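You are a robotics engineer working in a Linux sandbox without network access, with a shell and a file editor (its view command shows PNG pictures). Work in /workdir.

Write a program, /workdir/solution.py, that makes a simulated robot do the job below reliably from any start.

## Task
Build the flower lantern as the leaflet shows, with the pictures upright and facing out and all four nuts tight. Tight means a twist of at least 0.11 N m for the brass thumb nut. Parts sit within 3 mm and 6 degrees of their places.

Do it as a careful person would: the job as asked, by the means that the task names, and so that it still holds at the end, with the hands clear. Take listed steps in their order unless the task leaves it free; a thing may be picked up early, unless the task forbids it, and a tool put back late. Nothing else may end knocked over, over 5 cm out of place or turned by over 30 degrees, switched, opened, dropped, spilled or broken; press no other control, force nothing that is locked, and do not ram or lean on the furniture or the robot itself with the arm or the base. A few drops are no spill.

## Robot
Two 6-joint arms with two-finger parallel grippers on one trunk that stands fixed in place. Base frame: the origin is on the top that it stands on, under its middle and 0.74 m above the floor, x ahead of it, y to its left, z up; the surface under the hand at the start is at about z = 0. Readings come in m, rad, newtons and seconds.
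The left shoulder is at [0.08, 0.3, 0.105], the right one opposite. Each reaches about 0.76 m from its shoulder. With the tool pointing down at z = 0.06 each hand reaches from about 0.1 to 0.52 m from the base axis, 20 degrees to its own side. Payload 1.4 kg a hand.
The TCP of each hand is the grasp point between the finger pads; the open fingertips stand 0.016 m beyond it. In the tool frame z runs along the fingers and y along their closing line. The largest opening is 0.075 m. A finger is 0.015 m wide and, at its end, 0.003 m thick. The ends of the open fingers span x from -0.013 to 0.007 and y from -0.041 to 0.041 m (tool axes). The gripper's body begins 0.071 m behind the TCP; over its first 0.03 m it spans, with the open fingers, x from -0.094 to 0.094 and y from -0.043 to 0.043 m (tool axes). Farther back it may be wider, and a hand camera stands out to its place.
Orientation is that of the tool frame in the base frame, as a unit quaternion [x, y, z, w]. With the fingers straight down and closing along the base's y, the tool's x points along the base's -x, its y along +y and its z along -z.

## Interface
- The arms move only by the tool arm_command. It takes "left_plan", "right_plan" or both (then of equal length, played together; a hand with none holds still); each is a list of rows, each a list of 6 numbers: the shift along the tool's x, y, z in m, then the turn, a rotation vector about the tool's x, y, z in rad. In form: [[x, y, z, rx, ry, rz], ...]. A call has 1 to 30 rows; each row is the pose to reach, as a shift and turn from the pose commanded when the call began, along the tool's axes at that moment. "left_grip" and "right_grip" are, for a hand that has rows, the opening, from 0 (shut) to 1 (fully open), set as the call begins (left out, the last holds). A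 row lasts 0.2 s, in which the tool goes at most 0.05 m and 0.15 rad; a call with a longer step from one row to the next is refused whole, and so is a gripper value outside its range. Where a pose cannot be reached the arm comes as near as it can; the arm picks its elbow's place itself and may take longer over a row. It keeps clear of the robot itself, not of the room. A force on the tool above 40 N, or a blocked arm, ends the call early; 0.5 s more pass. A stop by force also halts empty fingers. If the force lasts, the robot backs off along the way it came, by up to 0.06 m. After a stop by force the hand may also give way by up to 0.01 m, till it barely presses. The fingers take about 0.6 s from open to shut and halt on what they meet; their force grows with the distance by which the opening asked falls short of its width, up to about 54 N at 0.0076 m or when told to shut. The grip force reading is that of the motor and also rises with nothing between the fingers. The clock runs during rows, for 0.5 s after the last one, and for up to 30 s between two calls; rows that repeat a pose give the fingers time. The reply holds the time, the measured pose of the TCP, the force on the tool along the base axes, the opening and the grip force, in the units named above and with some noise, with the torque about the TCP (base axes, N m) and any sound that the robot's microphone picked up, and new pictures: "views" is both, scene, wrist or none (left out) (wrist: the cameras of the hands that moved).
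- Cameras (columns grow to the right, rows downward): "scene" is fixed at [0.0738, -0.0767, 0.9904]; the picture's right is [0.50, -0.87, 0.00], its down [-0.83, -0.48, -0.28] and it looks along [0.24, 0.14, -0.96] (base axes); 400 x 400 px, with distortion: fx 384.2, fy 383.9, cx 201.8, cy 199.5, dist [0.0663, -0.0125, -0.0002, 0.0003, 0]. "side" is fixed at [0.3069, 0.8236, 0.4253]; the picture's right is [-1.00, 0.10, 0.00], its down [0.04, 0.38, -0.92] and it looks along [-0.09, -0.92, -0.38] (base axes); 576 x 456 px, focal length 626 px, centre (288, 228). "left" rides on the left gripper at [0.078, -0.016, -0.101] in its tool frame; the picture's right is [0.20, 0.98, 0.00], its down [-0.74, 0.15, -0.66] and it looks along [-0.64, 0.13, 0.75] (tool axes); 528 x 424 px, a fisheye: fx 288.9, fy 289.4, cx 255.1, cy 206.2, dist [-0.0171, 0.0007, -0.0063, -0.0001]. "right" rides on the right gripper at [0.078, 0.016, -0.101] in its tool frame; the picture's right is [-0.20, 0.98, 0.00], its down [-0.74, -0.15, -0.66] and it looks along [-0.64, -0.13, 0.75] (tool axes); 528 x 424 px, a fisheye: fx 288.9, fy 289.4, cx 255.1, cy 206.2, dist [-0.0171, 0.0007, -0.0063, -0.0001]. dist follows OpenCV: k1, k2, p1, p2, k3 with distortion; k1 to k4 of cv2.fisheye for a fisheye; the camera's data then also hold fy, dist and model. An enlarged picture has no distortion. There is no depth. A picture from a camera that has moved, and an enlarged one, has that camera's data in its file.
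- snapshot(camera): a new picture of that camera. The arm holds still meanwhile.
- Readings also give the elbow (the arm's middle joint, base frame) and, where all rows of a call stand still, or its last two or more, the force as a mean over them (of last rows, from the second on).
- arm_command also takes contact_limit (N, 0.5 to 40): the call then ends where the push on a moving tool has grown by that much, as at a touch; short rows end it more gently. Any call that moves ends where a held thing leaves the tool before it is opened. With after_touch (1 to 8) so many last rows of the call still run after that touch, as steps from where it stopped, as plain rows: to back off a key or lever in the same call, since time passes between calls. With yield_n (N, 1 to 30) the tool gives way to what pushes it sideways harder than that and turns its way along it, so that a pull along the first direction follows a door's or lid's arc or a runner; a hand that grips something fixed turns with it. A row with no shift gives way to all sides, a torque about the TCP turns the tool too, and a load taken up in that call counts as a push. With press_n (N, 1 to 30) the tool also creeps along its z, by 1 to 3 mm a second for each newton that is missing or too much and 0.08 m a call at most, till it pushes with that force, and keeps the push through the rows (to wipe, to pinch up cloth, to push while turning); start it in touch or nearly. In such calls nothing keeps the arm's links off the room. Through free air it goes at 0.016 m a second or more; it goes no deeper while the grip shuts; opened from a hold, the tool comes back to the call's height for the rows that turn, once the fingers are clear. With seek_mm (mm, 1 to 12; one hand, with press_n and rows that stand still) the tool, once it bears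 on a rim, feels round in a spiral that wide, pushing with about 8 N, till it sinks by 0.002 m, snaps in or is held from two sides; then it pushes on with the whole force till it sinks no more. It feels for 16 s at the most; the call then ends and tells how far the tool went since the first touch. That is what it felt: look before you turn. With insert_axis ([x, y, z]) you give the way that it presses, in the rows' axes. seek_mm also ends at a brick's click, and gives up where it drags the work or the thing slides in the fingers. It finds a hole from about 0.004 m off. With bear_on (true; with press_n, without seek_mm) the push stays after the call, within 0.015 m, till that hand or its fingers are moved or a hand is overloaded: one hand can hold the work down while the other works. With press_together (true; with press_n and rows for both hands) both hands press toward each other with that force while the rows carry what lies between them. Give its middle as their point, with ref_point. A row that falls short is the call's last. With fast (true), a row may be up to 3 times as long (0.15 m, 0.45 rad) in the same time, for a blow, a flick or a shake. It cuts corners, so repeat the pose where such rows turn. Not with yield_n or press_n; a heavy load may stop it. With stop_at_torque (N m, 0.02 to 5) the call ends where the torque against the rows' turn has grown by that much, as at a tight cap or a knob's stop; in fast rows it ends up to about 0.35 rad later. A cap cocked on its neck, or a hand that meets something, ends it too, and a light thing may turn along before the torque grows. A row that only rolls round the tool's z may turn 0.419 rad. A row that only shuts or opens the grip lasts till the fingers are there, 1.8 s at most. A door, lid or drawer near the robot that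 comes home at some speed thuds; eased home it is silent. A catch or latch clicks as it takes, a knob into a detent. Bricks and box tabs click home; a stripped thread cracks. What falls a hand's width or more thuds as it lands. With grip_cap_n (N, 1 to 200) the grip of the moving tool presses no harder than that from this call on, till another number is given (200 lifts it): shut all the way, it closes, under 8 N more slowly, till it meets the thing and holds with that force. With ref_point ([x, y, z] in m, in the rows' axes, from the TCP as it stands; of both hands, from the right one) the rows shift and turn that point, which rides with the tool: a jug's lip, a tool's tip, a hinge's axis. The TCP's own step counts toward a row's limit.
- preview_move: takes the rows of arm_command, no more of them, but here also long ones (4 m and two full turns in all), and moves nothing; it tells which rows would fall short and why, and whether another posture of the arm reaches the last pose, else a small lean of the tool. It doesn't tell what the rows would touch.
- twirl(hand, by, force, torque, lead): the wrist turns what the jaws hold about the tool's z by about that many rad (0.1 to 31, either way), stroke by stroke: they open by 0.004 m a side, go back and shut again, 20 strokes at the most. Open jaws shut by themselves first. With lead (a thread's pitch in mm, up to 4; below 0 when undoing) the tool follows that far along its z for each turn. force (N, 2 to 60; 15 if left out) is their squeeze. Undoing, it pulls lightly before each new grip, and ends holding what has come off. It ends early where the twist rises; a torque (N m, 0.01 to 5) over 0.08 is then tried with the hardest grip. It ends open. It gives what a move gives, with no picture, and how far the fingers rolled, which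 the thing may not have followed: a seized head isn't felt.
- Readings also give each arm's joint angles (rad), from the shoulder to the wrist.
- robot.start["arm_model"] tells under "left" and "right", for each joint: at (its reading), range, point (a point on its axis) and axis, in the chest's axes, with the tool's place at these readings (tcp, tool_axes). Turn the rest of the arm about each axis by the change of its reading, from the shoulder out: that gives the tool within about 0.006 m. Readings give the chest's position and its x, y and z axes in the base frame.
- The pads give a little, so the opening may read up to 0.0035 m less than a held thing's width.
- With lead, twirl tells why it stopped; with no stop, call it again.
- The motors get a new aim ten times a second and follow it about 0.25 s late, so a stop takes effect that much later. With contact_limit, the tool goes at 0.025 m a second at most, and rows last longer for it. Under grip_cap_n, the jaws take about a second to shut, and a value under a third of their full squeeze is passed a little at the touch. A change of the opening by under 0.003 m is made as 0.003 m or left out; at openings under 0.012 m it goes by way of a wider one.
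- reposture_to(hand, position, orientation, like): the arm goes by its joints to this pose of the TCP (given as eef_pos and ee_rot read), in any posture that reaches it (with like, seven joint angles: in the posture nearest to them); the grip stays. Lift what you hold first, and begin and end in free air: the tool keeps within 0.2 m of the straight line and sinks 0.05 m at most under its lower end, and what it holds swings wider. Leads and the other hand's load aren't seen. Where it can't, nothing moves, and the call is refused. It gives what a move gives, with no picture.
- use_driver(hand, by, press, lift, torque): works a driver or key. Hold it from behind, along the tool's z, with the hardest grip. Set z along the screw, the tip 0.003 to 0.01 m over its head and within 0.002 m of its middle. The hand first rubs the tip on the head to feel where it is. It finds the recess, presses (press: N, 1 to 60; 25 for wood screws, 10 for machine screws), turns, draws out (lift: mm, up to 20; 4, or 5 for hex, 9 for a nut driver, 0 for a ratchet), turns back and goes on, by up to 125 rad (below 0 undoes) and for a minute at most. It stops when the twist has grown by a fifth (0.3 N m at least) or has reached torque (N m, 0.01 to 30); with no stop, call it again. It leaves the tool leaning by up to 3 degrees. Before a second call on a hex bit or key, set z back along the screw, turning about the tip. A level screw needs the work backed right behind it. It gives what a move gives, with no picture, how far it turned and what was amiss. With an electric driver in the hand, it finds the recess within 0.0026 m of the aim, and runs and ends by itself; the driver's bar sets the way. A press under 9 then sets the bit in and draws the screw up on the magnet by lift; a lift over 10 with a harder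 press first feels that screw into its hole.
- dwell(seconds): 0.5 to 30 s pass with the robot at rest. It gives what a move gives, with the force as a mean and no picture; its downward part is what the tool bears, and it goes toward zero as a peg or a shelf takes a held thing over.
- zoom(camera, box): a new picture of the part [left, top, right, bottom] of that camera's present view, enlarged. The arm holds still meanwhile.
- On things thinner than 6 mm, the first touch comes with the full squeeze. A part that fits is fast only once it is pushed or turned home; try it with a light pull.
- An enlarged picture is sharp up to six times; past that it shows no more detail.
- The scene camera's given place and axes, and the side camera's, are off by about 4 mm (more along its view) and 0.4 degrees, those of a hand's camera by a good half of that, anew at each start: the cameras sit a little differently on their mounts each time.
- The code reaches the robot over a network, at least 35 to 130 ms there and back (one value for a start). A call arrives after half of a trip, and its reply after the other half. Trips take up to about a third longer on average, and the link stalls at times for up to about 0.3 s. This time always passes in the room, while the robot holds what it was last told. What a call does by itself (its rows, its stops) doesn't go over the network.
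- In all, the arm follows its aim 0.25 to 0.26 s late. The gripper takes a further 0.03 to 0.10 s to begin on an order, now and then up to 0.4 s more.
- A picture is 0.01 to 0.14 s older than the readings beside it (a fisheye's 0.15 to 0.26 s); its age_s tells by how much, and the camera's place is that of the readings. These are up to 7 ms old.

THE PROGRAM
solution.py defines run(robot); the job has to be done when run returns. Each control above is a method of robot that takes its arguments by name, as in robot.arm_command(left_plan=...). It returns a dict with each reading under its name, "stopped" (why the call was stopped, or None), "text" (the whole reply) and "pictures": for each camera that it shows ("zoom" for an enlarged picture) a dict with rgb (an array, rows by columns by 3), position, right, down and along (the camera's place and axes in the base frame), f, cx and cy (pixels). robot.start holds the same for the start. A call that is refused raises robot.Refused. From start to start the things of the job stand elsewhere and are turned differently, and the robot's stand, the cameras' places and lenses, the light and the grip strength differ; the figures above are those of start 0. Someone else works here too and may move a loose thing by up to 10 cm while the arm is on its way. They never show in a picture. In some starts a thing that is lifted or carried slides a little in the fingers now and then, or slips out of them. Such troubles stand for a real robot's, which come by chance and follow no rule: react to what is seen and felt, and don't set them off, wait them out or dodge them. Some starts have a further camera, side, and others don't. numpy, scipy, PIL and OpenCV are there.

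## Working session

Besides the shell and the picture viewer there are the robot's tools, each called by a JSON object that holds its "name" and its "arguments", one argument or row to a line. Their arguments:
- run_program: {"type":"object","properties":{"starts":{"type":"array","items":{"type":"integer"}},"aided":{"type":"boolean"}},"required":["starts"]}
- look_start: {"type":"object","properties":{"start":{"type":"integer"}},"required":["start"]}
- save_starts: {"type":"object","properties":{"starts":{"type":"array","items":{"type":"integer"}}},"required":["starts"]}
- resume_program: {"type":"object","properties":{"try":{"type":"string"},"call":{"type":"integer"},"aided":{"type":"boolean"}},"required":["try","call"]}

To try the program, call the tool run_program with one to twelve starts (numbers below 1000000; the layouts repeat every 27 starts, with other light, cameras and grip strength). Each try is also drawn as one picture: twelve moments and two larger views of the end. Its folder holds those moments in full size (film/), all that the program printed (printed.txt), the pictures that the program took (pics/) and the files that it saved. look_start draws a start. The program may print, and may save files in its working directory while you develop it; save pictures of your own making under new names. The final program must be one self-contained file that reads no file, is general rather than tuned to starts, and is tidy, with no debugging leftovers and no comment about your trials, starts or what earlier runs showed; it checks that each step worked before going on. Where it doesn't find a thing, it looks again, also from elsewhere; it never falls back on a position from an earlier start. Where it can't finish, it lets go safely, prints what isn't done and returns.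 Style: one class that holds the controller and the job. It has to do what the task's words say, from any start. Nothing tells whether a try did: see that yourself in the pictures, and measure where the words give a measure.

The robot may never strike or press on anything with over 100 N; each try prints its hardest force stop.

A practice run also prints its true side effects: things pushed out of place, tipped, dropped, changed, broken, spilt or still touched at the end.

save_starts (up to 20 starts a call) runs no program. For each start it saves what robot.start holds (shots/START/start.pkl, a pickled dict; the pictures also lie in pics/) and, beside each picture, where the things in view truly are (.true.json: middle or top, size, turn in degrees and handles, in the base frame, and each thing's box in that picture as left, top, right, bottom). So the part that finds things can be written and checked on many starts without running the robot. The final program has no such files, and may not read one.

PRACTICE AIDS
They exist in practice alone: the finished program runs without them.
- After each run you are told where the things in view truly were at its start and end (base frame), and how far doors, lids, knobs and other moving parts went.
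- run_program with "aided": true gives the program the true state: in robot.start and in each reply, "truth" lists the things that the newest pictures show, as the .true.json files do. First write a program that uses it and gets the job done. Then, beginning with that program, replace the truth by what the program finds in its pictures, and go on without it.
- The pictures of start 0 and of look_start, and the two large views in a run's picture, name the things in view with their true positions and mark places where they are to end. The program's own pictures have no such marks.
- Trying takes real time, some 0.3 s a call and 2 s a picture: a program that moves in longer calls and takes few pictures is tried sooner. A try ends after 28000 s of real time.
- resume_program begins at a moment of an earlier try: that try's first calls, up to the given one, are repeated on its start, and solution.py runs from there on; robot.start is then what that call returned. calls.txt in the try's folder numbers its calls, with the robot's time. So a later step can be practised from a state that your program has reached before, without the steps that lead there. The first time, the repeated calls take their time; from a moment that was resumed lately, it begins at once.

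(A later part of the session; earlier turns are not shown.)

```bash
cd /workdir/dev; cat p1_arm.py
```

```text
    # ------------------------------------------------------------------ kinematics and the arms' errors

    @staticmethod
    def forward(arm, q):
        """The tool's poses for joint angles."""
        q, s = np.moveaxis(q, -1, 0), arm.side
        return (pose(FOOT * [1, s, 1]) @ spin(2, -s * q[0]) @ pose(X * SHOULDER) @ spin(1, q[1]) @ pose(Z * UPPER)
                @ spin(1, q[2] - BEND) @ pose(Z * FORE) @ spin(1, q[3] + BEND) @ pose(Z * WRIST)
                @ spin(0, -s * (q[4] - np.pi / 2)) @ spin(2, -s * q[5]) @ pose(TOOL))

    @staticmethod
    def joints(arm, tools):
        """The joint angles for tool poses; beyond the arm's reach, the elbow's is out of range."""
        s = arm.side
        x, y, z = np.moveaxis(tools[..., :3, 3] - tools[..., :3, :3] @ TOOL - FOOT * [1, s, 1], -1, 0)
        swing = np.arctan2(y, x)
        rest = spin(2, -swing) @ tools
        pitch, sway = np.arctan2(rest[..., 0, 2], rest[..., 2, 2]) % (2 * np.pi), -np.arcsin(np.clip(rest[..., 1, 2], -1, 1))
        rest = spin(0, -sway) @ spin(1, -pitch) @ rest
        out, up = np.hypot(x, y) - SHOULDER - WRIST * np.sin(pitch), z - WRIST * np.cos(pitch)
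        elbow = np.arccos(np.clip((out ** 2 + up ** 2 - UPPER ** 2 - FORE ** 2) / (2 * UPPER * FORE), -1, 1))
        shoulder = np.arctan2(out, up) - np.arctan2(FORE * np.sin(elbow), UPPER + FORE * np.cos(elbow))
        elbow = np.where(elbow < 0.3, -1.0, elbow + BEND)
        return np.stack([-s * swing, shoulder, elbow, pitch - shoulder - elbow, np.pi / 2 - s * sway,
                         -s * np.arctan2(rest[..., 1, 0], rest[..., 0, 0])], -1)

    @staticmethod
    def slack(q):
        return np.minimum(q - Q_MIN, Q_MAX - q).min(-1)

    @staticmethod
    def joint_error(arm, q, error):
        pitches = np.cumsum(q[..., 1:4], -1) - [0, BEND, 0]
        levers = np.cumsum((np.sin(pitches) * [UPPER, FORE, 0.15])[..., ::-1], -1)[..., ::-1]
        total = error[OFFSET] + error[GAIN] * (q - Q_USUAL) + error[LASH] * arm.lash + error[PLAY]
        total[..., 1:4] += error[SAG] * (levers - [0.3, 0.27, 0.03])
        return total

    @staticmethod
    def foot_error(arm, error):
        foot = FOOT * [1, arm.side, 1]
        return pose(foot + error[FOOT_ERROR][:3], error[FOOT_ERROR][3:]) @ pose(-foot)

    def tool(self, arm, q=None, error=None):
        """Where the tool truly is, now or at other readings."""
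        q, error = arm.q if q is None else q, arm.error if error is None else error
        return self.foot_error(arm, error) @ self.forward(arm, q + self.joint_error(arm, q, error))

    def eye(self, arm, error=None):
        """Where a hand's camera truly is."""
        error = arm.error if error is None else error
        return self.tool(arm, error=error) @ arm.mount @ pose(error[MOUNT][:3], error[MOUNT][3:])

    def aim(self, arm, tools):
        """The readings at which the tool truly has these poses."""
        q = self.joints(arm, inverse(self.foot_error(arm, arm.error)) @ tools)
        return q - self.joint_error(arm, q - self.joint_error(arm, q, arm.error), arm.error)

    def eye_slope(self, arm):
        eye = self.eye(arm)
        return np.array([gap(eye, self.eye(arm, arm.error + step)) for step in 1e-5 * np.eye(len(arm.error))]).T / 1e-5

    def eye_cov(self, arm):
        slope = self.eye_slope(arm)
        return slope @ arm.cov @ slope.T

    def learn(self, arm, eye, information):
        """Updates an arm's error model with a measured pose of its camera (an iterated Kalman step)."""
        before, noise = arm.error, inverse(information + np.eye(6)) + spread(0.05 * MM, 0.02 * DEG)
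        for _ in range(2):
            slope = self.eye_slope(arm)
            gain = arm.cov @ slope.T @ inverse(slope @ arm.cov @ slope.T + noise)
            arm.error = before + gain @ (gap(self.eye(arm), eye) + slope @ (arm.error - before))
        cov = arm.cov - gain @ slope @ arm.cov
        arm.cov = (cov + cov.T) / 2

    def set_reading(self, arm, read):
        """Takes a new reading of the tool; the joints' play is forgotten as they move."""
        arm.read, q = read, self.joints(arm, read)
        if arm.q is not None:
            keep = np.ones(len(arm.error))
            keep[PLAY] = np.exp(-np.maximum(abs(q - arm.q) - 0.001, 0) / 0.15 - 0.002)
            arm.error = arm.error * keep
            arm.cov = arm.cov * np.outer(keep, keep) + np.diag((1 - keep ** 2) * ERROR_SIZES ** 2)
            arm.lash = np.clip(arm.lash + (q - arm.q) / BACKLASH, -1, 1)
        arm.q = q

    # ------------------------------------------------------------------ moving

    def take_readings(self, reply):
        self.stopped = reply.get("stopped")
        for name, arm in self.arms.items():
            self.set_reading(arm, pose(reply[name + "_eef_pos"], Rotation.from_quat(reply[name + "_ee_rot"]).as_matrix()))
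            arm.opening, arm.force, arm.torque = (np.array(reply[f"{name}_{key}"]) for key in ("opening", "contact_force", "torque"))

    def send(self, arm, reads, width=None, **options):
        """Commands a row of poses, given as readings. Returns whether the robot went through with them."""
        if width is not None:
            arm.width = min(width, FULL_OPENING)
            options[arm.name + "_grip"] = arm.width / FULL_OPENING
        for first in range(0, len(reads), 30):
            steps = inverse(arm.command) @ reads[first:first + 30]
            rows = np.c_[steps[:, :3, 3], Rotation.from_matrix(steps[:, :3, :3]).as_rotvec()]
            self.take_readings(self.robot.arm_command(**{arm.name + "_plan": rows.tolist()}, **options))
            if self.stopped:
                arm.command, arm.bias = arm.read, np.zeros(6)
                return False
            arm.command = reads[first:first + 30][-1]
        return True

    def follow(self, arm, corners, stride=0.045, hold=1, **options):
        """Moves along straight lines between joint angles, in rows no longer than a stride."""
        path, most = [self.joints(arm, arm.command)], 0.4 if options.get("fast") else 0.135
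        for corner in corners:
            count = 1
            while True:
                leg = np.linspace(path[-1], corner, count + 1)
                reads = self.forward(arm, leg)
                turns = Rotation.from_matrix(reads[:-1, :3, :3].transpose(0, 2, 1) @ reads[1:, :3, :3]).magnitude()
                longest = max(np.linalg.norm(np.diff(reads[:, :3, 3], axis=0), axis=1).max() / stride, turns.max() / most)
                if longest <= 1:
                    break
                count = max(count + 1, int(count * longest))
            path += list(leg[1:])
        return self.send(arm, self.forward(arm, np.array(path[1:] + path[-1:] * hold)), **options)

    def glide(self, arm, *targets, stride=0.015, **options):
        """Moves the tool along straight lines, leading each joint by what its friction holds back."""
        stops = [self.tool(arm), *targets]
        path = self.aim(arm, np.concatenate([line(a, b, stride, 0.11) for a, b in itertools.pairwise(stops)]))
        if self.slack(path).min() < -0.004:
            raise Trouble("a pose is out of reach")
        lead = STICTION * np.tanh(np.diff(np.r_[[arm.q], path], axis=0) * (len(path) / 0.001))
        return self.follow(arm, np.clip(path + lead + arm.bias, Q_MIN, Q_MAX), **options)

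    def settle(self, arm, target, points=((0, 0, 0),), within=0.3 * MM, tries=6):
        """Repeats a move till some points of the tool frame are where they should be. Returns how far off they are."""
        for attempt in range(tries + 1):
            off = np.linalg.norm((place(self.tool(arm), points) - place(target, points)) * [1, 1, 0.5], axis=1).max()
            if off < within or attempt == tries:
                return off
            before, goal = arm.q, self.aim(arm, target)
            self.glide(arm, target, hold=0)
            stuck = abs(arm.q - before) < 0.5 * abs(goal - before)
            arm.bias = np.clip(arm.bias + np.clip(goal - arm.q, -0.004, 0.004) * np.where(stuck, 0.7, 0.3), -0.03, 0.03)

    def grip(self, arm, width, force=200, rows=2):
        """Opens or shuts the fingers where they are."""
        self.send(arm, np.array([arm.command] * rows), width, grip_cap_n=force)

    # ------------------------------------------------------------------ keeping clear

    def obstacles(self, skip=()):
        """Points on everything that stands in the way."""
        clouds = [place(thing.pose, thing.shape.dots) for thing in self.things
                  if thing.state != "held" and not any(thing is other for other in skip)]
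        return np.concatenate(clouds + [POLE])

    def clearance(self, parts, cloud, floor=True):
        """The least distance of shapes, each at a row of poses, from a cloud of points, the floor and the leaflet."""
        least = 0.03
        for shape, poses in parts:
            corners = shape.corners @ poses[:, :3, :3].transpose(0, 2, 1) + poses[:, None, :3, 3]
            on_mat = place(inverse(self.mat), corners)
            over = (abs(on_mat[..., :2]) < MAT_HALF + 0.003).all(-1)
            leaflet = (MAT_HALF[0] + LEAFLET_GAP - on_mat[..., 0]) * np.cos(LEAFLET_LEAN) + corners[..., 2] * np.sin(LEAFLET_LEAN)
            least = min(least, leaflet.min(), (corners[..., 2] - over * MAT_TOP).min() + (0.002 if floor else 0.03))
            for at, low, high in zip(poses, corners.min(1) - least, corners.max(1) + least):
                near = cloud[((cloud > low) & (cloud < high)).all(1)]
                if len(near):
                    local = np.c_[(near - at[:3, 3]) @ at[:3, :3], np.ones(len(near))].T
                    least = min(least, *((planes @ local).max(0).min() for planes in shape.solids))
                if least < 0:
                    return least
        return least

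    def hand_clearance(self, arm, tools, cloud, width=None):
        """The clearance of a hand at a row of poses, with what it holds unless another opening is given."""
        parts = [(gripper_shape(arm.side, round((arm.opening if width is None else width) / MM)), tools)]
        if arm.held and width is None:
            parts.append((arm.held.shape, tools @ arm.in_hand))
        return self.clearance(parts, cloud)

    def travel(self, arm, target, width=None):
        """Goes to a pose by the shortest of several ways that keeps clear of everything."""
        start, goal, cloud = arm.q, self.aim(arm, target), self.obstacles()
        if self.slack(goal) < 0:
            raise Trouble("a pose is out of reach")

        def clear(a, b, enough):
            path = np.linspace(a, b, int(np.sum(abs(b - a) * [0.45, 0.45, 0.35, 0.25, 0.2, 0.13]) / 0.012) + 2)
            tools = self.tool(arm, path)
            return self.slack(b) > -0.001 and all(
                self.hand_clearance(arm, tools[k::3], cloud, opening) >= enough
                for opening in {None, width} for k in range(min(3, len(tools))))

        def raised(q, by):
            at = self.tool(arm, q)
            straight = self.aim(arm, pose(Z * by) @ at)
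            return straight if self.slack(straight) > 0.02 else q - np.eye(6)[1] * by / 0.33

        tight = self.hand_clearance(arm, self.tool(arm, np.array([start, goal])), cloud, width)
        ways = [[raised(start, a), raised(goal, b)] for a, b in itertools.product((0, 0.03, 0.06, 0.1, 0.15, 0.2), repeat=2)]
        ways.sort(key=lambda way: sum(np.linalg.norm(b - a) for a, b in itertools.pairwise([start, *way, goal])))
        for way in ways[:12]:
            ways += [[way[0], (way[0] + way[1]) / 2 + self.rng.normal(size=6) * 0.2 - np.eye(6)[1] * 0.3, way[1]] for _ in range(3)]
        for enough in (0.012, 0.004):
            known = {}
            for way in ways:
                stops = [start, *way, goal]
                legs = [(a, b, min(enough, tight - 0.001) if a is start or b is goal else enough)
                        for a, b in itertools.pairwise(stops) if np.any(a != b)]
                if all(known[key] if (key := (*a, *b)) in known else known.setdefault(key, clear(a, b, least))
                       for a, b, least in legs):
                    if not self.follow(arm, [b + arm.bias for _, b, _ in legs] or [goal], width=width):
                        raise Trouble(f"the {arm.name} hand was stopped on its way")
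                    return
        raise Trouble(f"the {arm.name} hand finds no free way")
```

```bash
cd /workdir/dev; cat p2_see.py
```

```text
    # ------------------------------------------------------------------ cameras

    @staticmethod
    def make_view(camera, picture):
        u, _, vt = np.linalg.svd(np.array([picture["right"], picture["down"], picture["along"]], float).T)
        read = pose(picture["position"], u @ vt)
        rgb = cv2.GaussianBlur(np.asarray(picture["rgb"], np.float32), (0, 0), 0.8)
        return Record(camera=camera, rgb=rgb, read=read, pose=read, model=picture.get("model"),
                      dist=picture.get("dist"), f=np.array([picture["f"], picture.get("fy", picture["f"])]),
                      c=np.array([picture["cx"], picture["cy"]]) - 0.5, size=np.array(rgb.shape[1::-1]),
                      fields={}, blockers=[])

    @staticmethod
    def project(view, points):
        p = (np.asarray(points, float) - view.pose[:3, 3]) @ view.pose[:3, :3]
        if view.model == "fisheye":
            angle = np.arctan2(np.linalg.norm(p[..., :2], axis=-1), p[..., 2])[..., None]
            return unit(p[..., :2]) * angle * (1 + view.dist[0] * angle ** 2) * view.f + view.c
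        flat = p[..., :2] / np.maximum(p[..., 2:], 1e-4)
        if view.model:
            flat = flat * (1 + view.dist[0] * np.minimum((flat ** 2).sum(-1, keepdims=True), 1))
        return flat * view.f + view.c

    @staticmethod
    def rays(view, pixels):
        """The directions, in the camera's axes, of pixels of an enlarged picture."""
        flat = (np.asarray(pixels, float) - view.c) / view.f
        return unit(np.concatenate([flat, np.ones_like(flat[..., :1])], -1))

    def on_level(self, view, pixels, z):
        rays = self.rays(view, pixels) @ view.pose[:3, :3].T
        return view.pose[:3, 3] + rays * (z - view.pose[2, 3]) / np.minimum(rays[..., 2:], -1e-3)

    @staticmethod
    def sample(image, pixels):
        pixels = np.asarray(pixels, np.float32)
        return cv2.remap(image, pixels if pixels.ndim == 3 else pixels[None], None, cv2.INTER_LINEAR,
                         borderMode=cv2.BORDER_REPLICATE)

    @staticmethod
    def is_green(rgb):
        r, g, b = np.moveaxis(rgb + 4, -1, 0)
        return (g > 1.2 * r) & (g > 1.02 * b) & (b > 0.85 * r)

    # ------------------------------------------------------------------ a camera's place, from the mat's grid

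    def grid_points(self, view):
        """Rays to points on the grid's lines, and for each the mat's axis that its line crosses."""
        green = self.is_green(cv2.GaussianBlur(view.rgb, (0, 0), 1.0))
        green = cv2.erode(green.astype(np.uint8), np.ones((5, 5), np.uint8), borderValue=0)
        rows, columns = np.nonzero(green[::6, ::6])
        pixels, axes = [np.zeros((0, 2))], [np.zeros(0, int)]
        seen = place(inverse(self.mat), self.on_level(view, np.c_[columns, rows] * 6, MAT_TOP))[:, :2]
        seen = seen[(abs(seen) < MAT_HALF + 0.03).all(1)]
        if len(seen) > 30 and np.ptp(seen, axis=0).min() > 0.01:
            grey, step = np.log(view.rgb.sum(-1) + 20), 0.4 * MM
            for axis in (0, 1):
                def pixel(a, b):
                    return self.project(view, self.mat[:3, 3] + a[..., None] * self.mat[:3, axis]
                                        + b[..., None] * self.mat[:3, 1 - axis]).astype(np.float32)
                across = np.arange(seen[:, axis].min(), seen[:, axis].max(), step)
                along = np.arange(seen[:, 1 - axis].min(), seen[:, 1 - axis].max(), MM)
                flat = pixel(*np.meshgrid(across, along))
                free = cv2.erode(cv2.remap(green, flat, None, cv2.INTER_NEAREST), np.ones((7, 11), np.uint8),
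                                 borderValue=0)[::4] > 0
                level = cv2.blur(self.sample(grey, flat), (1, 7))[::4]
                level = ndimage.gaussian_filter1d(level, 1.3, axis=1)
                left, right = level - np.roll(level, 4, 1), level - np.roll(level, -4, 1)
                ridge = left + right
                i, j = np.nonzero((free & (np.minimum(left, right) > 0.012)
                                   & (ridge == cv2.dilate(ridge, np.ones((1, 41), np.uint8))))[:, 1:-1])
                a, b, c = ridge[i, j], ridge[i, j + 1], ridge[i, j + 2]
                pixels.append(pixel(across[j + 1] + 0.5 * step * (a - c) / np.minimum(a - 2 * b + c, -1e-6), along[::4][i]))
                axes.append(np.full(len(i), axis))
        return self.rays(view, np.concatenate(pixels)), np.concatenate(axes)

    def grid_misfit(self, camera, rays, axes):
        """How far each grid point lies from its line, the change of that with the camera's pose, and its range."""
        directions, across = rays @ camera[:3, :3].T, self.mat[:3, :3].T[axes]
        reach = directions * (camera[2, 3] - MAT_TOP) / np.maximum(-directions[:, 2:], 1e-3)
        coordinate = ((camera[:3, 3] + reach - self.mat[:3, 3]) * across).sum(1) + axes * PITCH / 2
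        index = np.floor(coordinate / PITCH)
        odd = np.where(axes == 0, np.isin(index, ODD_LINES[0]), np.isin(index, ODD_LINES[1]))
        slope = across - np.outer((directions * across).sum(1) / np.minimum(directions[:, 2], -1e-3), Z)
        return (coordinate - (index + 0.5) * PITCH + (odd - 0.5) * 0.48 * MM, np.c_[slope, np.cross(reach, slope)],
                np.linalg.norm(reach, axis=1) * np.linalg.norm(slope, axis=1))

    def fit_grid(self, view, prior):
        """The camera's pose that puts the grid points on the lines, with its information matrix; or None."""
        rays, axes = self.grid_points(view)
        if min(np.sum(axes == 0), np.sum(axes == 1)) < 8 or len(axes) < 40:
            return None
        some = self.rng.permutation(len(axes))[:240]
        count = int(np.clip(2e7 * np.trace(prior[3:, 3:]) - 200, 1, 12000))
        steps = self.rng.normal(size=(count, 6)) @ np.linalg.cholesky(prior).T
        steps[0] = 0
        turned = Rotation.from_rotvec(steps[:, 3:]).as_matrix().transpose(0, 2, 1)
        directions = (rays[some] @ view.pose[:3, :3].T @ turned @ self.mat[:3, :3]).astype(np.float32)
        phase = (directions[:, np.arange(len(some)), axes[some]] / np.maximum(-directions[..., 2], 0.05)
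                 * (view.pose[2, 3] + steps[:, 2:3] - MAT_TOP).astype(np.float32) * np.float32(2 * np.pi / PITCH))
        member = np.eye(2)[axes[some]]
        order = np.argsort(-np.hypot(np.cos(phase) @ member, np.sin(phase) @ member).sum(1))
        best, hold = None, np.linalg.inv(prior) / 25
        for step in steps[order[:4]]:
            camera = nudge(view.pose, step)
            wave = np.exp(2j * np.pi * self.grid_misfit(camera, rays, axes)[0] / PITCH) @ np.eye(2)[axes]
            camera[:3, 3] -= self.mat[:3, :2] @ np.angle(wave) * PITCH / (2 * np.pi)
            for width in np.array([3, 2, 1.5, 1, 0.7, 0.5, 0.4, 0.3, 0.3]) * MM:
                misfit, slope, distance = self.grid_misfit(camera, rays, axes)
                noise = np.hypot(0.25 * distance / view.f[0], 0.05 * MM)
                weight = (1 + (misfit / np.maximum(width, 2 * noise)) ** 2) ** -2 / noise ** 2
                information = slope.T @ (slope * weight[:, None])
                camera = nudge(camera, -np.linalg.solve(information + hold, slope.T @ (weight * misfit)))
            share = np.mean(abs(misfit) < np.minimum(3 * noise, 1.2 * MM))
            if share > 0.6 and (best is None or share > best.share):
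                best = Record(pose=camera, information=information / 4, share=share)
        if best:
            lines = np.round((best.pose[:3, 3] - view.pose[:3, 3]) @ self.mat[:3, :2] / PITCH)
            best.pose[:3, 3] -= self.mat[:3, :2] @ lines * PITCH
        return best

    # ------------------------------------------------------------------ a part's place, from its edges

    @staticmethod
    def hidden(eye, points, blockers):
        """Which points lie behind or in one of the blockers: each a pose, the planes of a solid and a margin."""
        covered = np.zeros(len(points), bool)
        for at, planes, margin in blockers:
            normals = planes[:, :3] @ at[:3, :3].T
            start = normals @ (eye - at[:3, 3]) + planes[:, 3] - margin
            rate = (points - eye) @ normals.T + 1e-12
            cut = -start / rate
            enter, leave = np.where(rate < 0, cut, 0).max(1), np.where(rate > 0, cut, 9).min(1)
            covered |= (enter < leave) & (leave > 0) & (enter < 1 - 2.5 * MM / np.linalg.norm(points - eye, axis=1))
        return covered

    def outline(self, view, edges, at, blockers=None):
        """A shape's edge samples in a view: which show, their pixels, normals and motion with the pose."""
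        eye, axes = view.pose[:3, 3], at[:3, :3].T
        points, along, face_a, face_b = place(at, edges[:, :3]), *(edges[:, i:i + 3] @ axes for i in (3, 6, 9))
        sight = eye - points
        sees_a, sees_b = [(unit(sight) * face).sum(1) for face in (face_a, face_b)]
        is_barrel, outward = ~edges[:, 6:9].any(1), unit(np.cross(along, sight))
        sign = np.where(is_barrel, edges[:, 11], np.sign((outward * (face_a + face_b)).sum(1)))
        bulge = np.where((~is_barrel & (np.minimum(sees_a, sees_b) > 0))[:, None], unit(face_a + face_b), outward * sign[:, None])
        points = points + edges[:, 12:] * (bulge - (face_a + face_b) * ~is_barrel[:, None])
        pixels = self.project(view, points)
        local = (points - eye) @ view.pose[:3, :3]
        depth = np.maximum(local[:, 2], 1e-3)
        shift = (view.pose[:3, :2].T - (local[:, :2] / depth[:, None])[..., None] * view.pose[:3, 2]) * (view.f[0] / depth)[:, None, None]
        tangent = (shift @ along[..., None])[..., 0]
        scale = view.f[0] / depth
        shows = ((is_barrel | (np.maximum(sees_a, sees_b) > 0.1)) & (depth > 0.02) & (np.linalg.norm(tangent, axis=1) > 0.25 * scale)
                 & (pixels > 3).all(1) & (pixels < view.size - 4).all(1))
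        if blockers and shows.any():
            shows[shows] = ~self.hidden(eye, points[shows], blockers)
        return Record(shows=shows, points=points, pixels=pixels, normals=unit(tangent[:, ::-1] * [1, -1]), scale=scale,
                      motion=np.concatenate([shift, np.cross((points - at[:3, 3])[:, None], shift)], -1))

    @staticmethod
    def edge_field(view, blur):
        """Thin edges as vectors of twice their direction, blurred so that a clear edge still peaks at about 1."""
        if 0 not in view.fields:
            dx, dy = [cv2.Sobel(view.rgb, cv2.CV_32F, i, 1 - i) / 8 for i in (1, 0)]
            tensor = cv2.GaussianBlur(np.dstack([(dx * dx - dy * dy).sum(-1), (2 * dx * dy).sum(-1)]), (0, 0), 0.8)
            size = np.sqrt(np.hypot(tensor[..., 0], tensor[..., 1])) + 1e-6
            angle = 0.5 * np.arctan2(tensor[..., 1], tensor[..., 0])
            here = np.dstack(np.meshgrid(*[np.arange(n, dtype=np.float32) for n in view.size]))
            across = np.dstack([np.cos(angle), np.sin(angle)])
            crest = np.all([size >= cv2.remap(size, here + s * across, None, cv2.INTER_LINEAR) for s in (1, -1)], axis=0)
            view.grain = float(np.median(size))
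            floor = 3.5 * view.grain + 0.008 * view.rgb.sum(-1)
            view.fields[0] = tensor * (crest / (size ** 2 + floor ** 2))[..., None]
        if blur not in view.fields:
            field = cv2.GaussianBlur(view.fields[0], (0, 0), blur) * 2.5 * blur
            view.fields[blur] = field / np.maximum(np.hypot(field[..., :1], field[..., 1:]), 1)
        return view.fields[blur]

    def search(self, views, edges, at, prior, blockers):
        """The pose within the prior whose edges meet the most edges in the pictures, by annealed sampling."""
        root, seen = np.linalg.cholesky(prior), []
        for view, blocking in zip(views, blockers):
            trace = self.outline(view, edges, at, blocking)
            some = self.rng.permutation(np.flatnonzero(trace.shows))[:220]
            if len(some) > 5:
                (nx, ny), motion = trace.normals[some].T, trace.motion[some] @ root
                seen.append((view, trace.pixels[some], motion, np.c_[nx * nx - ny * ny, 2 * nx * ny].astype(np.float32),
                             np.sqrt((motion ** 2).sum((1, 2)).mean())))
        if not seen:
            return at
        kept, width, widest = np.zeros((1, 6)), 1.3, max(entry[4] for entry in seen)
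        while True:
            count = 1500 if len(kept) == 1 else 500
            draws = np.r_[kept, kept[self.rng.integers(len(kept), size=count)] + width * self.rng.normal(size=(count, 6))]
            score = 0
            for view, pixels, motion, double, extent in seen:
                field = self.edge_field(view, min((1.2, 2.0, 3.5, 6.0), key=lambda b: abs(b - 0.25 * width * extent)))
                moved = pixels + (draws @ motion.reshape(-1, 6).T).reshape(len(draws), -1, 2)
                score = score + np.maximum((self.sample(field, moved) * double).sum(-1), 0).sum(1)
            score = score / sum(len(entry[1]) for entry in seen) - 0.004 * (draws ** 2).sum(1)
            kept, width = draws[np.argsort(-score)[:25]], width * 0.55
            if width * widest < 1.0:
                return nudge(at, root @ kept[0])

    def match(self, view, trace, reach):
        """For the samples that show: the offset in pixels to the nearest clear edge, and how clear it is."""
        self.edge_field(view, 0)
        pixels, normals = trace.pixels[trace.shows], trace.normals[trace.shows]
        offsets = np.arange(-reach - 2, reach + 2.1, 0.5)
        track = pixels[:, None] + offsets[:, None] * normals[:, None]
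        rows = [self.sample(view.rgb, track + s * normals[:, None, ::-1] * [1, -1]) for s in (-1.5, 0, 1.5)]
        profile = sum(rows) / 3
        across = np.linalg.norm(profile[:, 3:] - profile[:, :-3], axis=-1) / 1.5
        along = np.linalg.norm(rows[0] - rows[2], axis=-1)[:, 2:-1] / 3
        floor = 2.5 * view.grain + 0.005 * profile.sum(-1)[:, 2:-1]
        clear = (across ** 2 / (across ** 2 + floor ** 2) * (across > 1.5 * along))[:, 1:-1]
        a, b, c = across[:, :-2], across[:, 1:-1], across[:, 2:]
        where = offsets[2:-3] + 0.25 + 0.25 * (a - c) / np.minimum(a - 2 * b + c, -1e-6)
        peak = (b >= a) & (b > c) & (b > 0.25 * b.max(1, keepdims=True))
        pick = np.arange(len(b)), np.argmax(peak * clear * np.exp(-0.5 * np.minimum((where / reach) ** 2, 50)), axis=1)
        return np.clip(where[pick], -20, 20), (peak * clear)[pick]

    def fit_edges(self, views, edges, at, prior, blockers, coarse=True):
        """Fits a shape's pose to the pictures: the pose, its covariance and the share of its edges that were met."""
        mean, hold = at, np.linalg.inv(prior)
        if coarse:
            at = self.search(views, edges, at, prior, blockers)
        showing = [self.outline(view, edges, at, blocking).shows for view, blocking in zip(views, blockers)]
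        for reach in (4.0, 3.0, 2.5, 2.0, 2.0, 2.0):
            information, pull, met = hold.copy(), hold @ gap(at, mean), [np.zeros(0)]
            for view, shows in zip(views, showing):
                trace = self.outline(view, edges, at)
                trace.shows &= shows
                if trace.shows.any():
                    offset, clear = self.match(view, trace, reach)
                    noise = np.hypot(0.35, 0.08 * MM * trace.scale[trace.shows])
                    weight = clear ** 2 / (1 + (offset / (0.75 * reach * noise)) ** 2) ** 2 / (2 * noise) ** 2
                    slope = (trace.normals[trace.shows, None] @ trace.motion[trace.shows])[:, 0]
                    information += slope.T @ (slope * weight[:, None])
                    pull += slope.T @ (weight * offset)
                    met.append((clear > 0.4) & (abs(offset) < 0.4 + 1.6 * noise))
            at = nudge(at, np.linalg.solve(information, pull))
        met = np.concatenate(met)
        return Record(pose=at, cov=np.linalg.inv(information), count=len(met), share=met.sum() / max(len(met), 12))
```

```bash
cd /workdir/dev; cat p3_look.py p4_plan.py
```

```text
    # ------------------------------------------------------------------ looking

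    def zoom(self, lens, points):
        """An enlarged picture that shows some points, as far as the camera sees them; or None."""
        pixels = self.project(lens, points)
        low, high = np.clip(pixels.min(0) - 4, 0, lens.size), np.clip(pixels.max(0) + 4, 0, lens.size)
        if (high - low).min() < 6:
            return None
        side = np.clip((high - low).max(), lens.size.max() / 6, 330)
        corner = np.clip((low + high - side) / 2, 0.5, lens.size - side - 0.5)
        reply = self.robot.zoom(camera=lens.camera, box=[*corner.tolist(), *(corner + side).tolist()])
        return self.make_view(lens.camera, reply["pictures"]["zoom"])

    def look(self, arm, *subjects):
        """Pictures from a hand's camera: a wide one that places it on the grid, and one of each set of points."""
        lens = arm.lens
        lens.pose = self.eye(arm)
        spots = place(self.mat, MAT_SPOTS)
        pixels = self.project(lens, spots)
        spots = spots[((pixels > [60, 0]) & (pixels < lens.size - [60, 100])).all(1)]
        spots = spots[~self.hidden(lens.pose[:3, 3], spots, self.blockers(arm))]
        spots = spots[np.argsort(np.linalg.norm(spots - lens.pose[:3, 3], axis=1))[:120]]
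        wide = self.zoom(lens, spots) if len(spots) > 5 else None
        views = [view for view in [wide] + [self.zoom(lens, points) for points in subjects] if view]
        if not views:
            return []
        self.set_reading(arm, views[0].read @ inverse(arm.mount))
        if wide:
            wide.pose, prior = self.eye(arm), self.eye_cov(arm) + spread(0.1 * MM, 0.03 * DEG)
            fit = self.fit_grid(wide, prior)
            if fit and not arm.anchored:
                fit = self.anchor(arm, wide, fit)
            if fit:
                miss = gap(wide.pose, fit.pose)
                if miss @ inverse(prior + inverse(fit.information + np.eye(6))) @ miss > 25:
                    arm.cov[PLAY, PLAY] += np.eye(6) * (0.3 * DEG) ** 2
                self.learn(arm, fit.pose, fit.information)
        for view in views:
            view.pose = self.eye(arm)
        return views

    def anchor(self, arm, view, fit):
        """Settles which lines of the grid a camera sees, by the edges of the mat and of the things on it."""
        shapes = [(MAT_EDGES, self.mat)] + [(thing.shape.edges, thing.pose) for thing in self.things]
        guess, scores = view.pose, []
        for cells in itertools.product(range(-2, 3), repeat=2):
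            view.pose, met = pose(self.mat[:3, :2] @ cells * PITCH) @ fit.pose, 0
            for edges, at in shapes:
                trace = self.outline(view, edges, at)
                if trace.shows.any():
                    nx, ny = trace.normals[trace.shows].T
                    field = self.sample(self.edge_field(view, 2.0), trace.pixels[trace.shows])[0]
                    met += np.sum(np.maximum((field * np.c_[nx * nx - ny * ny, 2 * nx * ny]).sum(1), 0) - 0.1)
            scores.append((met, view.pose))
        (second, _), (best, fit.pose) = sorted(scores, key=lambda score: score[0])[-2:]
        view.pose, arm.anchored = guess, best > 1.15 * second + 10
        return fit if arm.anchored else None

    def blockers(self, arm, skip=()):
        """The solids that may hide something from a camera: the things, and a hand's own fingers."""
        tool = self.tool(arm) if arm else None
        solids = [(tool @ arm.in_hand if arm and thing is arm.held else thing.pose, planes, 0.5 * MM)
                  for thing in self.things if not any(thing is other for other in skip) for planes in thing.shape.solids]
        if arm:
            solids += [(tool, planes, 1.5 * MM) for planes in gripper_shape(arm.side, round(arm.opening / MM)).solids[:5]]
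        return solids

    def fit(self, thing, views, at, prior, edges=None, coarse=True):
        """Fits a thing's edges in the pictures, starting from a pose."""
        blockers = [self.blockers(self.arms.get(view.camera), [thing]) for view in views]
        return self.fit_edges(views, thing.shape.edges if edges is None else edges, at, prior, blockers, coarse)

    def vantages(self, arm, points):
        """Poses, in no order, from which a hand's camera looks at one of some points."""
        count, radial = 400, points - FOOT * [1, arm.side, 1]
        pick = self.rng.integers(len(points), size=count)
        tools = leaning([0, 0, 0], np.arctan2(radial[pick, 1], radial[pick, 0]) + self.rng.uniform(-1.1, 1.1, count),
                        self.rng.uniform(0.0, 0.6, count)) @ spin(0, self.rng.uniform(-0.25, 0.25, count))
        tools[:, :3, 3] = points[pick] - np.einsum("nij,nj->ni", tools[:, :3, :3], arm.mount[:3, 3] + np.outer(
            self.rng.uniform(0.17, 0.36, count), unit(np.array([-0.33, 0, 0.94]))))
        cloud = self.obstacles()
        return [tool for tool in tools[self.slack(self.aim(arm, tools)) > 0.07]
                if self.hand_clearance(arm, tool[None], cloud, FULL_OPENING) > 0.025]

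    def calibrate(self, arm):
        """Learns an arm's errors from views of the mat out of postures that differ widely."""
        spots = place(self.mat, MAT_SPOTS[(abs(MAT_SPOTS[:, :2]) < MAT_HALF - 0.05).all(1)])
        spots = spots[np.argsort(np.linalg.norm(spots - FOOT * [1, arm.side, 1], axis=1))[:130]]
        tools = np.array([tool for tool in self.vantages(arm, spots) if tool[2, 3] > 0.19])
        angles, done = self.aim(arm, tools), []
        for attempt in range(12):
            if done:
                index = np.argmax(np.linalg.norm((angles[:, None] - done) * [2, 1, 1, 2, 2, 1], axis=2).min(1))
            else:
                index = np.argsort(np.linalg.norm(angles - np.median(angles, 0), axis=1))[attempt]
            self.travel(arm, tools[index], FULL_OPENING)
            self.look(arm)
            if arm.anchored:
                done.append(angles[index])
            if len(done) == 7:
                return
        raise Trouble(f"the {arm.name} camera cannot be placed on the mat's grid")

    def rise(self):
        """Lifts both hands straight out of whatever they start among."""
        for arm in self.arms.values():
            at = self.tool(arm)
            lifted = pose(Z * max(0.0, min(0.03, 0.145 - at[2, 3]))) @ at
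            high = leaning([*at[:2, 3], 0.23], np.arctan2(-at[1, 0], -at[0, 0]), 27 * DEG)
            self.follow(arm, np.clip(self.aim(arm, np.r_[line(at, lifted, 0.03), line(lifted, high, 0.03)]), Q_MIN, Q_MAX),
                        hold=0, width=FULL_OPENING)

    def park_angles(self, arm):
        return np.array([-1.2, -0.5, 1.6, 1.4, np.pi / 2, 0.0])

    # ------------------------------------------------------------------ planning

    def seats(self, kind, base=None):
        """Where the parts of a kind belong."""
        top = POCKET_FLOOR + POST_H
        first = dict(candle=pose(Z * RECESS_FLOOR), post=pose([SPAN / 2, SPAN / 2, POCKET_FLOOR]),
                     panel=pose([0, -SPAN / 2, PLATE]), frame=pose(Z * top),
                     nut=pose([SPAN / 2, SPAN / 2, top + FRAME_T]), roof=pose(Z * (top + FRAME_T - LIP_H)))[kind]
        return (self.base.pose if base is None else base) @ spin(2, np.arange(COUNTS[kind]) * np.pi / 2) @ first

    def strain(self, arm, tools, *heights):
        """A cost for holding poses at several heights: low where the joints are well within their ranges."""
        q = self.aim(arm, np.array([pose(Z * height) @ tools for height in heights]))
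        slack = self.slack(q).min(0)
        return np.where(slack > 0.025, 0.06 / (abs(slack) + 0.02) + 0.25 * abs(q[0, ..., 5]), np.inf)

    def plans(self, thing, goals, drop, arms=None, grasps=None):
        """Ways to take a thing to one of some poses, the best first: which hand, its grasp, its start and its end."""
        how, options = HANDLING[thing.kind], []
        grasps, costs = (how.grasps, how.costs) if grasps is None else (grasps, np.zeros(len(grasps)))
        starts, ends = thing.pose @ how.turns, (goals[:, None] @ how.turns).reshape(-1, 4, 4)
        for arm in arms or self.arms.values():
            take = self.strain(arm, starts @ grasps[:, None], 0, 0.035)
            give = self.strain(arm, ends @ grasps[:, None], drop, 0)
            total = costs[:, None, None] + take[:, :, None] + give[:, None]
            options += [(total[g, s, e], arm.name, g, s, e) for g, s, e in np.argwhere(np.isfinite(total))]
        cloud, around = self.obstacles([thing]), self.obstacles([thing])

        @functools.lru_cache(maxsize=None)
        def clear(name, g, index, giving):
            at, height = (ends[index], drop) if giving else (starts[index], 0.035)
            tools = line(at @ grasps[g], pose(Z * height) @ at @ grasps[g], 0.012)
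            tools = np.r_[[at @ grasps[g]], tools]
            return self.hand_clearance(self.arms[name], tools, around if giving else cloud, how.width + ROOM) > 0.0025

        for cost, name, g, s, e in sorted(options):
            if clear(name, g, s, False) and clear(name, g, e, True):
                yield Record(cost=cost, arm=self.arms[name], grasp=grasps[g], start=starts[s], end=ends[e],
                             seat=e // len(how.turns), turn=how.turns[e % len(how.turns)])
```

```bash
cd /workdir/dev; cat truth.py dbg.py mk.sh x1.py off.py dm.py t8.py
```

```text
# ---- development only: things from the truth
def things_from_truth(B, truth):
    kinds = {'base': 'base', 'post': 'post', 'panel': 'panel', 'frame': 'frame', 'nut': 'nut', 'candle': 'candle', 'roof': 'roof'}
    seen = {(t['name'], tuple(t['centre'])): t for t in truth}
    out = []
    for t in seen.values():
        kind = next((k for k in kinds if t['name'].endswith(k)), None)
        if kind is None: continue
        R = turn(Z * t['yaw'] * DEG)
        if kind == 'panel': R = R @ turn(-X * 3 * DEG)
        if kind == 'nut': R = R @ turn(X * t['tilt'] * DEG)
        at = pose(t['centre'], R) @ pose(-Z * t['size'][2] / 2)
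        if kind != 'panel' and t['tilt'] == 0: at[2, 3] = round(t['foot_top_z'][0] / .009) * .009
        out.append(Record(kind=kind, pose=at, shape=SHAPES[kind], state='loose'))
    return out
def mat_from(things):
    P = np.array(sorted(t.pose[:3, 3].tolist() for t in things if t.kind == 'post'))
    yaw = np.arctan2(*(P[-1] - P[0])[1::-1])
    return pose([*P.mean(0)[:2], MAT_TOP], Z * yaw) @ pose(-Y * .125)

# ---- development only: logging
import time as _time, pickle as _pickle, os as _os, traceback as _tb
np.set_printoptions(precision=2, suppress=True, linewidth=200, sign=' ')
class Spy:
    def __init__(s, r): s.r = r; s.start = r.start; s.Refused = r.Refused; s.n = 0; s.last = r.start; s.t0 = _time.time(); s.time = 0
    def __getattr__(s, name):
        def f(**k):
            s.n += 1; rep = getattr(s.r, name)(**k)
            if name != 'zoom':
                s.last = rep; s.time = rep.get('time_s', 0)
                if rep.get('stopped'): log('STOPPED', name, rep['stopped'])
                for l in rep['text'].split('\n'):
                    if not l.startswith(('left', 'right', 'chest', 'time_s')) and l.strip(): log('   TEXT', l[:260])
            return rep
        return f
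SPY = None
def log(*a): print(f'[{SPY.n} {SPY.time:.0f}s {_time.time() - SPY.t0:.0f}r]', *a, flush=True)
def mmdeg(g): return f'{g[:3] * 1e3}mm {g[3:] / DEG}deg'
def draw(B, view, items):
    im = np.clip(view.rgb * 1.2, 0, 255).astype(np.uint8)[..., ::-1].copy()
    for edges, at, bl in items:
        l = B.outline(view, edges, at, bl)
        if not l.shows.any(): continue
        o, c = B.match(view, l, 2.)
        for p, n, ok in zip(l.pixels[l.shows], l.normals[l.shows], (c > .4) & (abs(o) < 1.3)):
            t = n[::-1] * [1, -1] * 1.5
            cv2.line(im, tuple(((p - t) * 16).astype(int)), tuple(((p + t) * 16).astype(int)), (255, 255, 0) if ok else (0, 0, 255), 1, cv2.LINE_AA, 4)
    return im[::-1, ::-1].copy() if view.camera in HANDS else im
def wrap_method(name, after):
    if not hasattr(LanternBuilder, name): return
    old = getattr(LanternBuilder, name)
    def new(self, *a, **k):
        r = old(self, *a, **k); after(self, r, *a, **k); return r
    setattr(LanternBuilder, name, new)
VERBOSE = 1; SAVE = True
def _fit(B, r, thing, views, at, prior, edges=None, coarse=True, **k):
    if VERBOSE > 1: log('   fit', thing.kind, thing.state, mmdeg(gap(at, r.pose)), 'share', round(r.share, 2), r.count, 'sd', np.sqrt(np.diag(r.cov))[:3] * 1e3)
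    if SAVE:
        for v in views:
            if hasattr(v, 'n'):
                v.items[id(thing)] = (thing.shape.edges if edges is None else edges, r.pose, B.blockers(B.arms.get(v.camera), [thing])); PENDING[v.n] = (B, v)
PENDING = {}
def flush():
    _os.makedirs('dbg', exist_ok=True)
    for n, (B, v) in PENDING.items(): cv2.imwrite(f'dbg/{n:04d}.jpg', draw(B, v, v.items.values()))
    PENDING.clear()
def _zoom(B, v, *a, **k):
    flush()
    if v: v.n = SPY.n; v.items = {}
wrap_method('fit', _fit); wrap_method('zoom', _zoom)
def _grid(B, r, view, prior):
    if VERBOSE > 1: log('   grid', view.camera, *((mmdeg(gap(view.pose, r.pose)), round(r.share, 2), 'sd', np.sqrt(np.diag(inverse(r.information + np.eye(6))))[:3] * 1e3) if r else ('none',)))
wrap_method('fit_grid', _grid)
wrap_method('anchor', lambda B, r, arm, *a: log('anchor', arm.name, arm.anchored))
def _cal(B, r, arm):
    sd = np.sqrt(np.diag(arm.cov)); log('calibrated', arm.name, 'foot', mmdeg(arm.error[FOOT_ERROR]), 'off', arm.error[OFFSET] / DEG, 'mount', mmdeg(arm.error[MOUNT]), 'sd', sd[MOUNT][:3] * 1e3, 'lash', arm.error[LASH] / DEG)
wrap_method('calibrate', _cal)
def _settle(B, r, arm, *a, **k):
    if VERBOSE > 1: log('   settled', round(r * 1e3, 2), 'bias', arm.bias * 1e3, 'F', arm.force)
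wrap_method('settle', _settle)
def begin(robot):
    global SPY
    SPY = Spy(robot); return LanternBuilder(SPY)
def by_truth(B):
    r = B.robot.snapshot(camera='scene'); t = B.robot.start['truth'] + r['truth']
    B.things = things_from_truth(B, list({(x['name'], round(x['centre'][0], 2), round(x['centre'][1], 2)): x for x in t}.values())); B.mat = mat_from(B.things); B.base = next(t for t in B.things if t.kind == 'base')
    log(len(B.things), 'things')
def save_state(B):
    flush(); _pickle.dump({k: v for k, v in vars(B).items() if k != 'robot'}, open(f'state{SPY.n}.pkl', 'wb')); log('STATE saved')
def load_state(robot, path):
    B = begin(robot); vars(B).update(_pickle.load(open(path, 'rb')))
    for t in B.things: t.shape = SHAPES.get(t.kind, t.shape)
    B.take_readings(robot.start); return B
def third_view(B, cam, points):
    p = B.robot.start['pictures'].get(cam) or B.robot.snapshot(camera=cam)['pictures'][cam]
    return B.zoom(B.make_view(cam, p), points)
#!/bin/bash
cd /workdir/dev; cat p[0-9]_*.py truth.py dbg.py $@ > ../solution.py
python3 -m py_compile ../solution.py
def run(robot):
    global VERBOSE
    VERBOSE = 2
    B = begin(robot); B.rise()
    for a in B.arms.values(): B.follow(a, [B.park_angles(a)])
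    by_truth(B)
    post = min((t for t in B.things if t.kind == 'post'), key=lambda t: t.pose[0, 3])
    arm = next(B.plans(post, B.seats('post'), HANDLING['post'].drop)).arm
    B.calibrate(arm); save_state(B)
    plan = next(B.plans(post, B.seats('post'), HANDLING['post'].drop)); post.pose = plan.start
    how = HANDLING['post']; corners = post.shape.corners
    B.travel(arm, pose(Z * .055) @ post.pose @ plan.grasp, how.width + ROOM)
    flat = spread([.003, .003, .0002], np.array([.15, .15, 3]) * DEG)
    for h in (.02, 0):
        post.pose = B.fit(post, B.look(arm, place(post.pose, corners)), post.pose, flat).pose
        B.glide(arm, pose(Z * h) @ post.pose @ plan.grasp); B.settle(arm, pose(Z * h) @ post.pose @ plan.grasp)
    post.pose = B.fit(post, B.look(arm, place(post.pose, corners)), post.pose, flat).pose
    B.grip(arm, 0, how.force, rows=6); log('opening', arm.opening, B.robot.last[arm.name + '_finger_force'])
    arm.held, arm.in_hand, post.state = post, inverse(B.tool(arm)) @ post.pose, 'held'
    def held(views):
        T = B.tool(arm); r = B.fit(post, views, T @ arm.in_hand, spread([.001, .001, .001], np.array([1, 2, 1]) * DEG, T))
        arm.in_hand = inverse(T) @ r.pose; log('IN HAND', mmdeg(gap(inverse(plan.grasp), arm.in_hand)), round(r.share, 2)); return r
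    held(B.look(arm, place(post.pose, corners)))
    B.glide(arm, pose(Z * .03) @ B.tool(arm)); held(B.look(arm, place(B.tool(arm) @ arm.in_hand, corners)))
    def goal(h): return pose(Z * h) @ B.seats('post')[plan.seat] @ plan.turn
    B.travel(arm, goal(.13) @ inverse(arm.in_hand)); save_state(B)
    def see():
        tip = goal(.119)[:3, 3]
        views = B.look(arm, np.r_[place(B.tool(arm) @ arm.in_hand, corners), [tip - Z * .02]], tip + prism(square(.03), -.02, .02))
        r = held(views); B.base.pose = B.fit(B.base, views, B.base.pose, flat).pose
        log('REL', mmdeg(gap(goal(0), r.pose)), 'F', arm.force, 'cmd-read', (arm.command - arm.read)[:3, 3] * 1e3); third_view(B, 'side', tip + prism(square(.03), -.02, .02))
    for h in (.124, .121, .121):
        see(); B.settle(arm, goal(h) @ inverse(arm.in_hand), [arm.in_hand[:3, 3]])
    for h in (.114, .10, .05, .009, -.001):
        see(); B.glide(arm, goal(h) @ inverse(arm.in_hand))
    see(); B.grip(arm, how.width + ROOM, rows=3); arm.held = None; post.state = 'placed'; post.pose = goal(0)
    B.glide(arm, pose(Z * .06) @ B.tool(arm)); B.fit(post, B.look(arm, place(post.pose, corners)), post.pose, flat); save_state(B)
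"offline helpers"
import sys,pickle,glob,numpy as np,cv2,types,time
from mont import mont
np.set_printoptions(precision=2,suppress=True,linewidth=200)
def build(*files):
    m=types.ModuleType('sol'); exec(compile(''.join(open('/workdir/dev/'+f).read() for f in files),'sol','exec'),m.__dict__); return m
def logpics(run):
    for e in pickle.load(open(glob.glob(f'/workdir/runs/{run}/log.pkl')[0],'rb')):
        if 'pic' in e: yield e,dict(e['pic'],rgb=cv2.imdecode(e['pic']['rgb'],1))
def draw(B,view,items,up=1):
    im=np.clip(view.rgb*1.3,0,255).astype(np.uint8)[...,::-1].copy()
    if up!=1: im=cv2.resize(im,None,fx=up,fy=up,interpolation=cv2.INTER_CUBIC)
    for edges,at,bl in items:
        l=B.outline(view,edges,at,bl)
        if not l.shows.any(): continue
        o,c=B.match(view,l,2.)
        for p,n,ok in zip((l.pixels[l.shows]+.5)*up-.5,l.normals[l.shows],(c>.4)&(abs(o)<1.3)):
            t=n[::-1]*[1,-1]*1.5
            cv2.line(im,tuple(((p-t)*16).astype(int)),tuple(((p+t)*16).astype(int)),(255,255,0) if ok else (0,0,255),1,cv2.LINE_AA,4)
    return im[::-1,::-1].copy() if view.camera in ('left','right') else im
import json,os
PARTS=sorted(f for f in os.listdir('/workdir/dev') if f[0]=='p' and f[1].isdigit() and f[2]=='_')
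S=build(*PARTS,'truth.py'); globals().update({k:v for k,v in vars(S).items() if k[0]!='_'})
def truth_of(s): return [t for f in glob.glob(f'/workdir/shots/{s}/pics/*.true.json') for t in json.load(open(f))['things']]
def fake(s):
    d=pickle.load(open(f'/workdir/shots/{s}/start.pkl','rb')); B=S.LanternBuilder(types.SimpleNamespace(start=d))
    B.things=things_from_truth(B,truth_of(s)); B.mat=mat_from(B.things); B.base=next(t for t in B.things if t.kind=='base'); return B
LAYOUTS=[s for s in range(27) if s!=15]
import sys,glob,cv2
from mont import mont
d=glob.glob(f'/workdir/runs/{sys.argv[1]}')[0]; cols=int(sys.argv[2]); sc=float(sys.argv[3]); fs=[]
for a in sys.argv[4:]:
    lo,hi=(a.split('-')+[a])[:2]
    for n in range(int(lo),int(hi)+1): fs+=(glob.glob(f'{d}/dbg/{n:04d}.jpg') or sorted(glob.glob(f'{d}/pics/{n:03d}_*.png')))[:1]
mont([cv2.imread(f) for f in fs],cols,scale=sc,labels=[f.split('/')[-1][:-4] for f in fs]); print(len(fs))
from off import *
def lean(G): return round(np.arctan2(-G[2,0],-G[2,2])/DEG)
for s in LAYOUTS:
    B=fake(s); t0=time.time(); line_=''
    foot=np.array([.06,.3*np.sign(B.mat[1,3])]); d=B.base.pose[:2,3]-foot; rel=wrap(yaw_of(B.base.pose)-np.arctan2(d[1],d[0]),np.pi/2)
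    if len(sys.argv)>1: B.base.pose=B.base.pose@spin(2,np.pi/4-rel)
    for kind in ('candle','post','panel','frame','nut','roof'):
        line_+=f' {kind[:4]}:'; free=list(range(COUNTS[kind]))
        for t in sorted([t for t in B.things if t.kind==kind],key=lambda t:t.pose[0,3]):
            if tilt_of(t.pose)>1: line_+='flip '; continue
            p=next(B.plans(t,B.seats(kind)[free],HANDLING[kind].drop),None)
            if p: line_+=f'{p.arm.name[0]}{lean(p.grasp)} '; t.pose=p.end; free.pop(p.seat)
            else: line_+='XX '; t.pose=B.seats(kind)[free.pop(0)]
    print(f'{s:2d} r {np.hypot(*d):.2f} rel {rel/DEG:3.0f}',line_,round(time.time()-t0,1))
```

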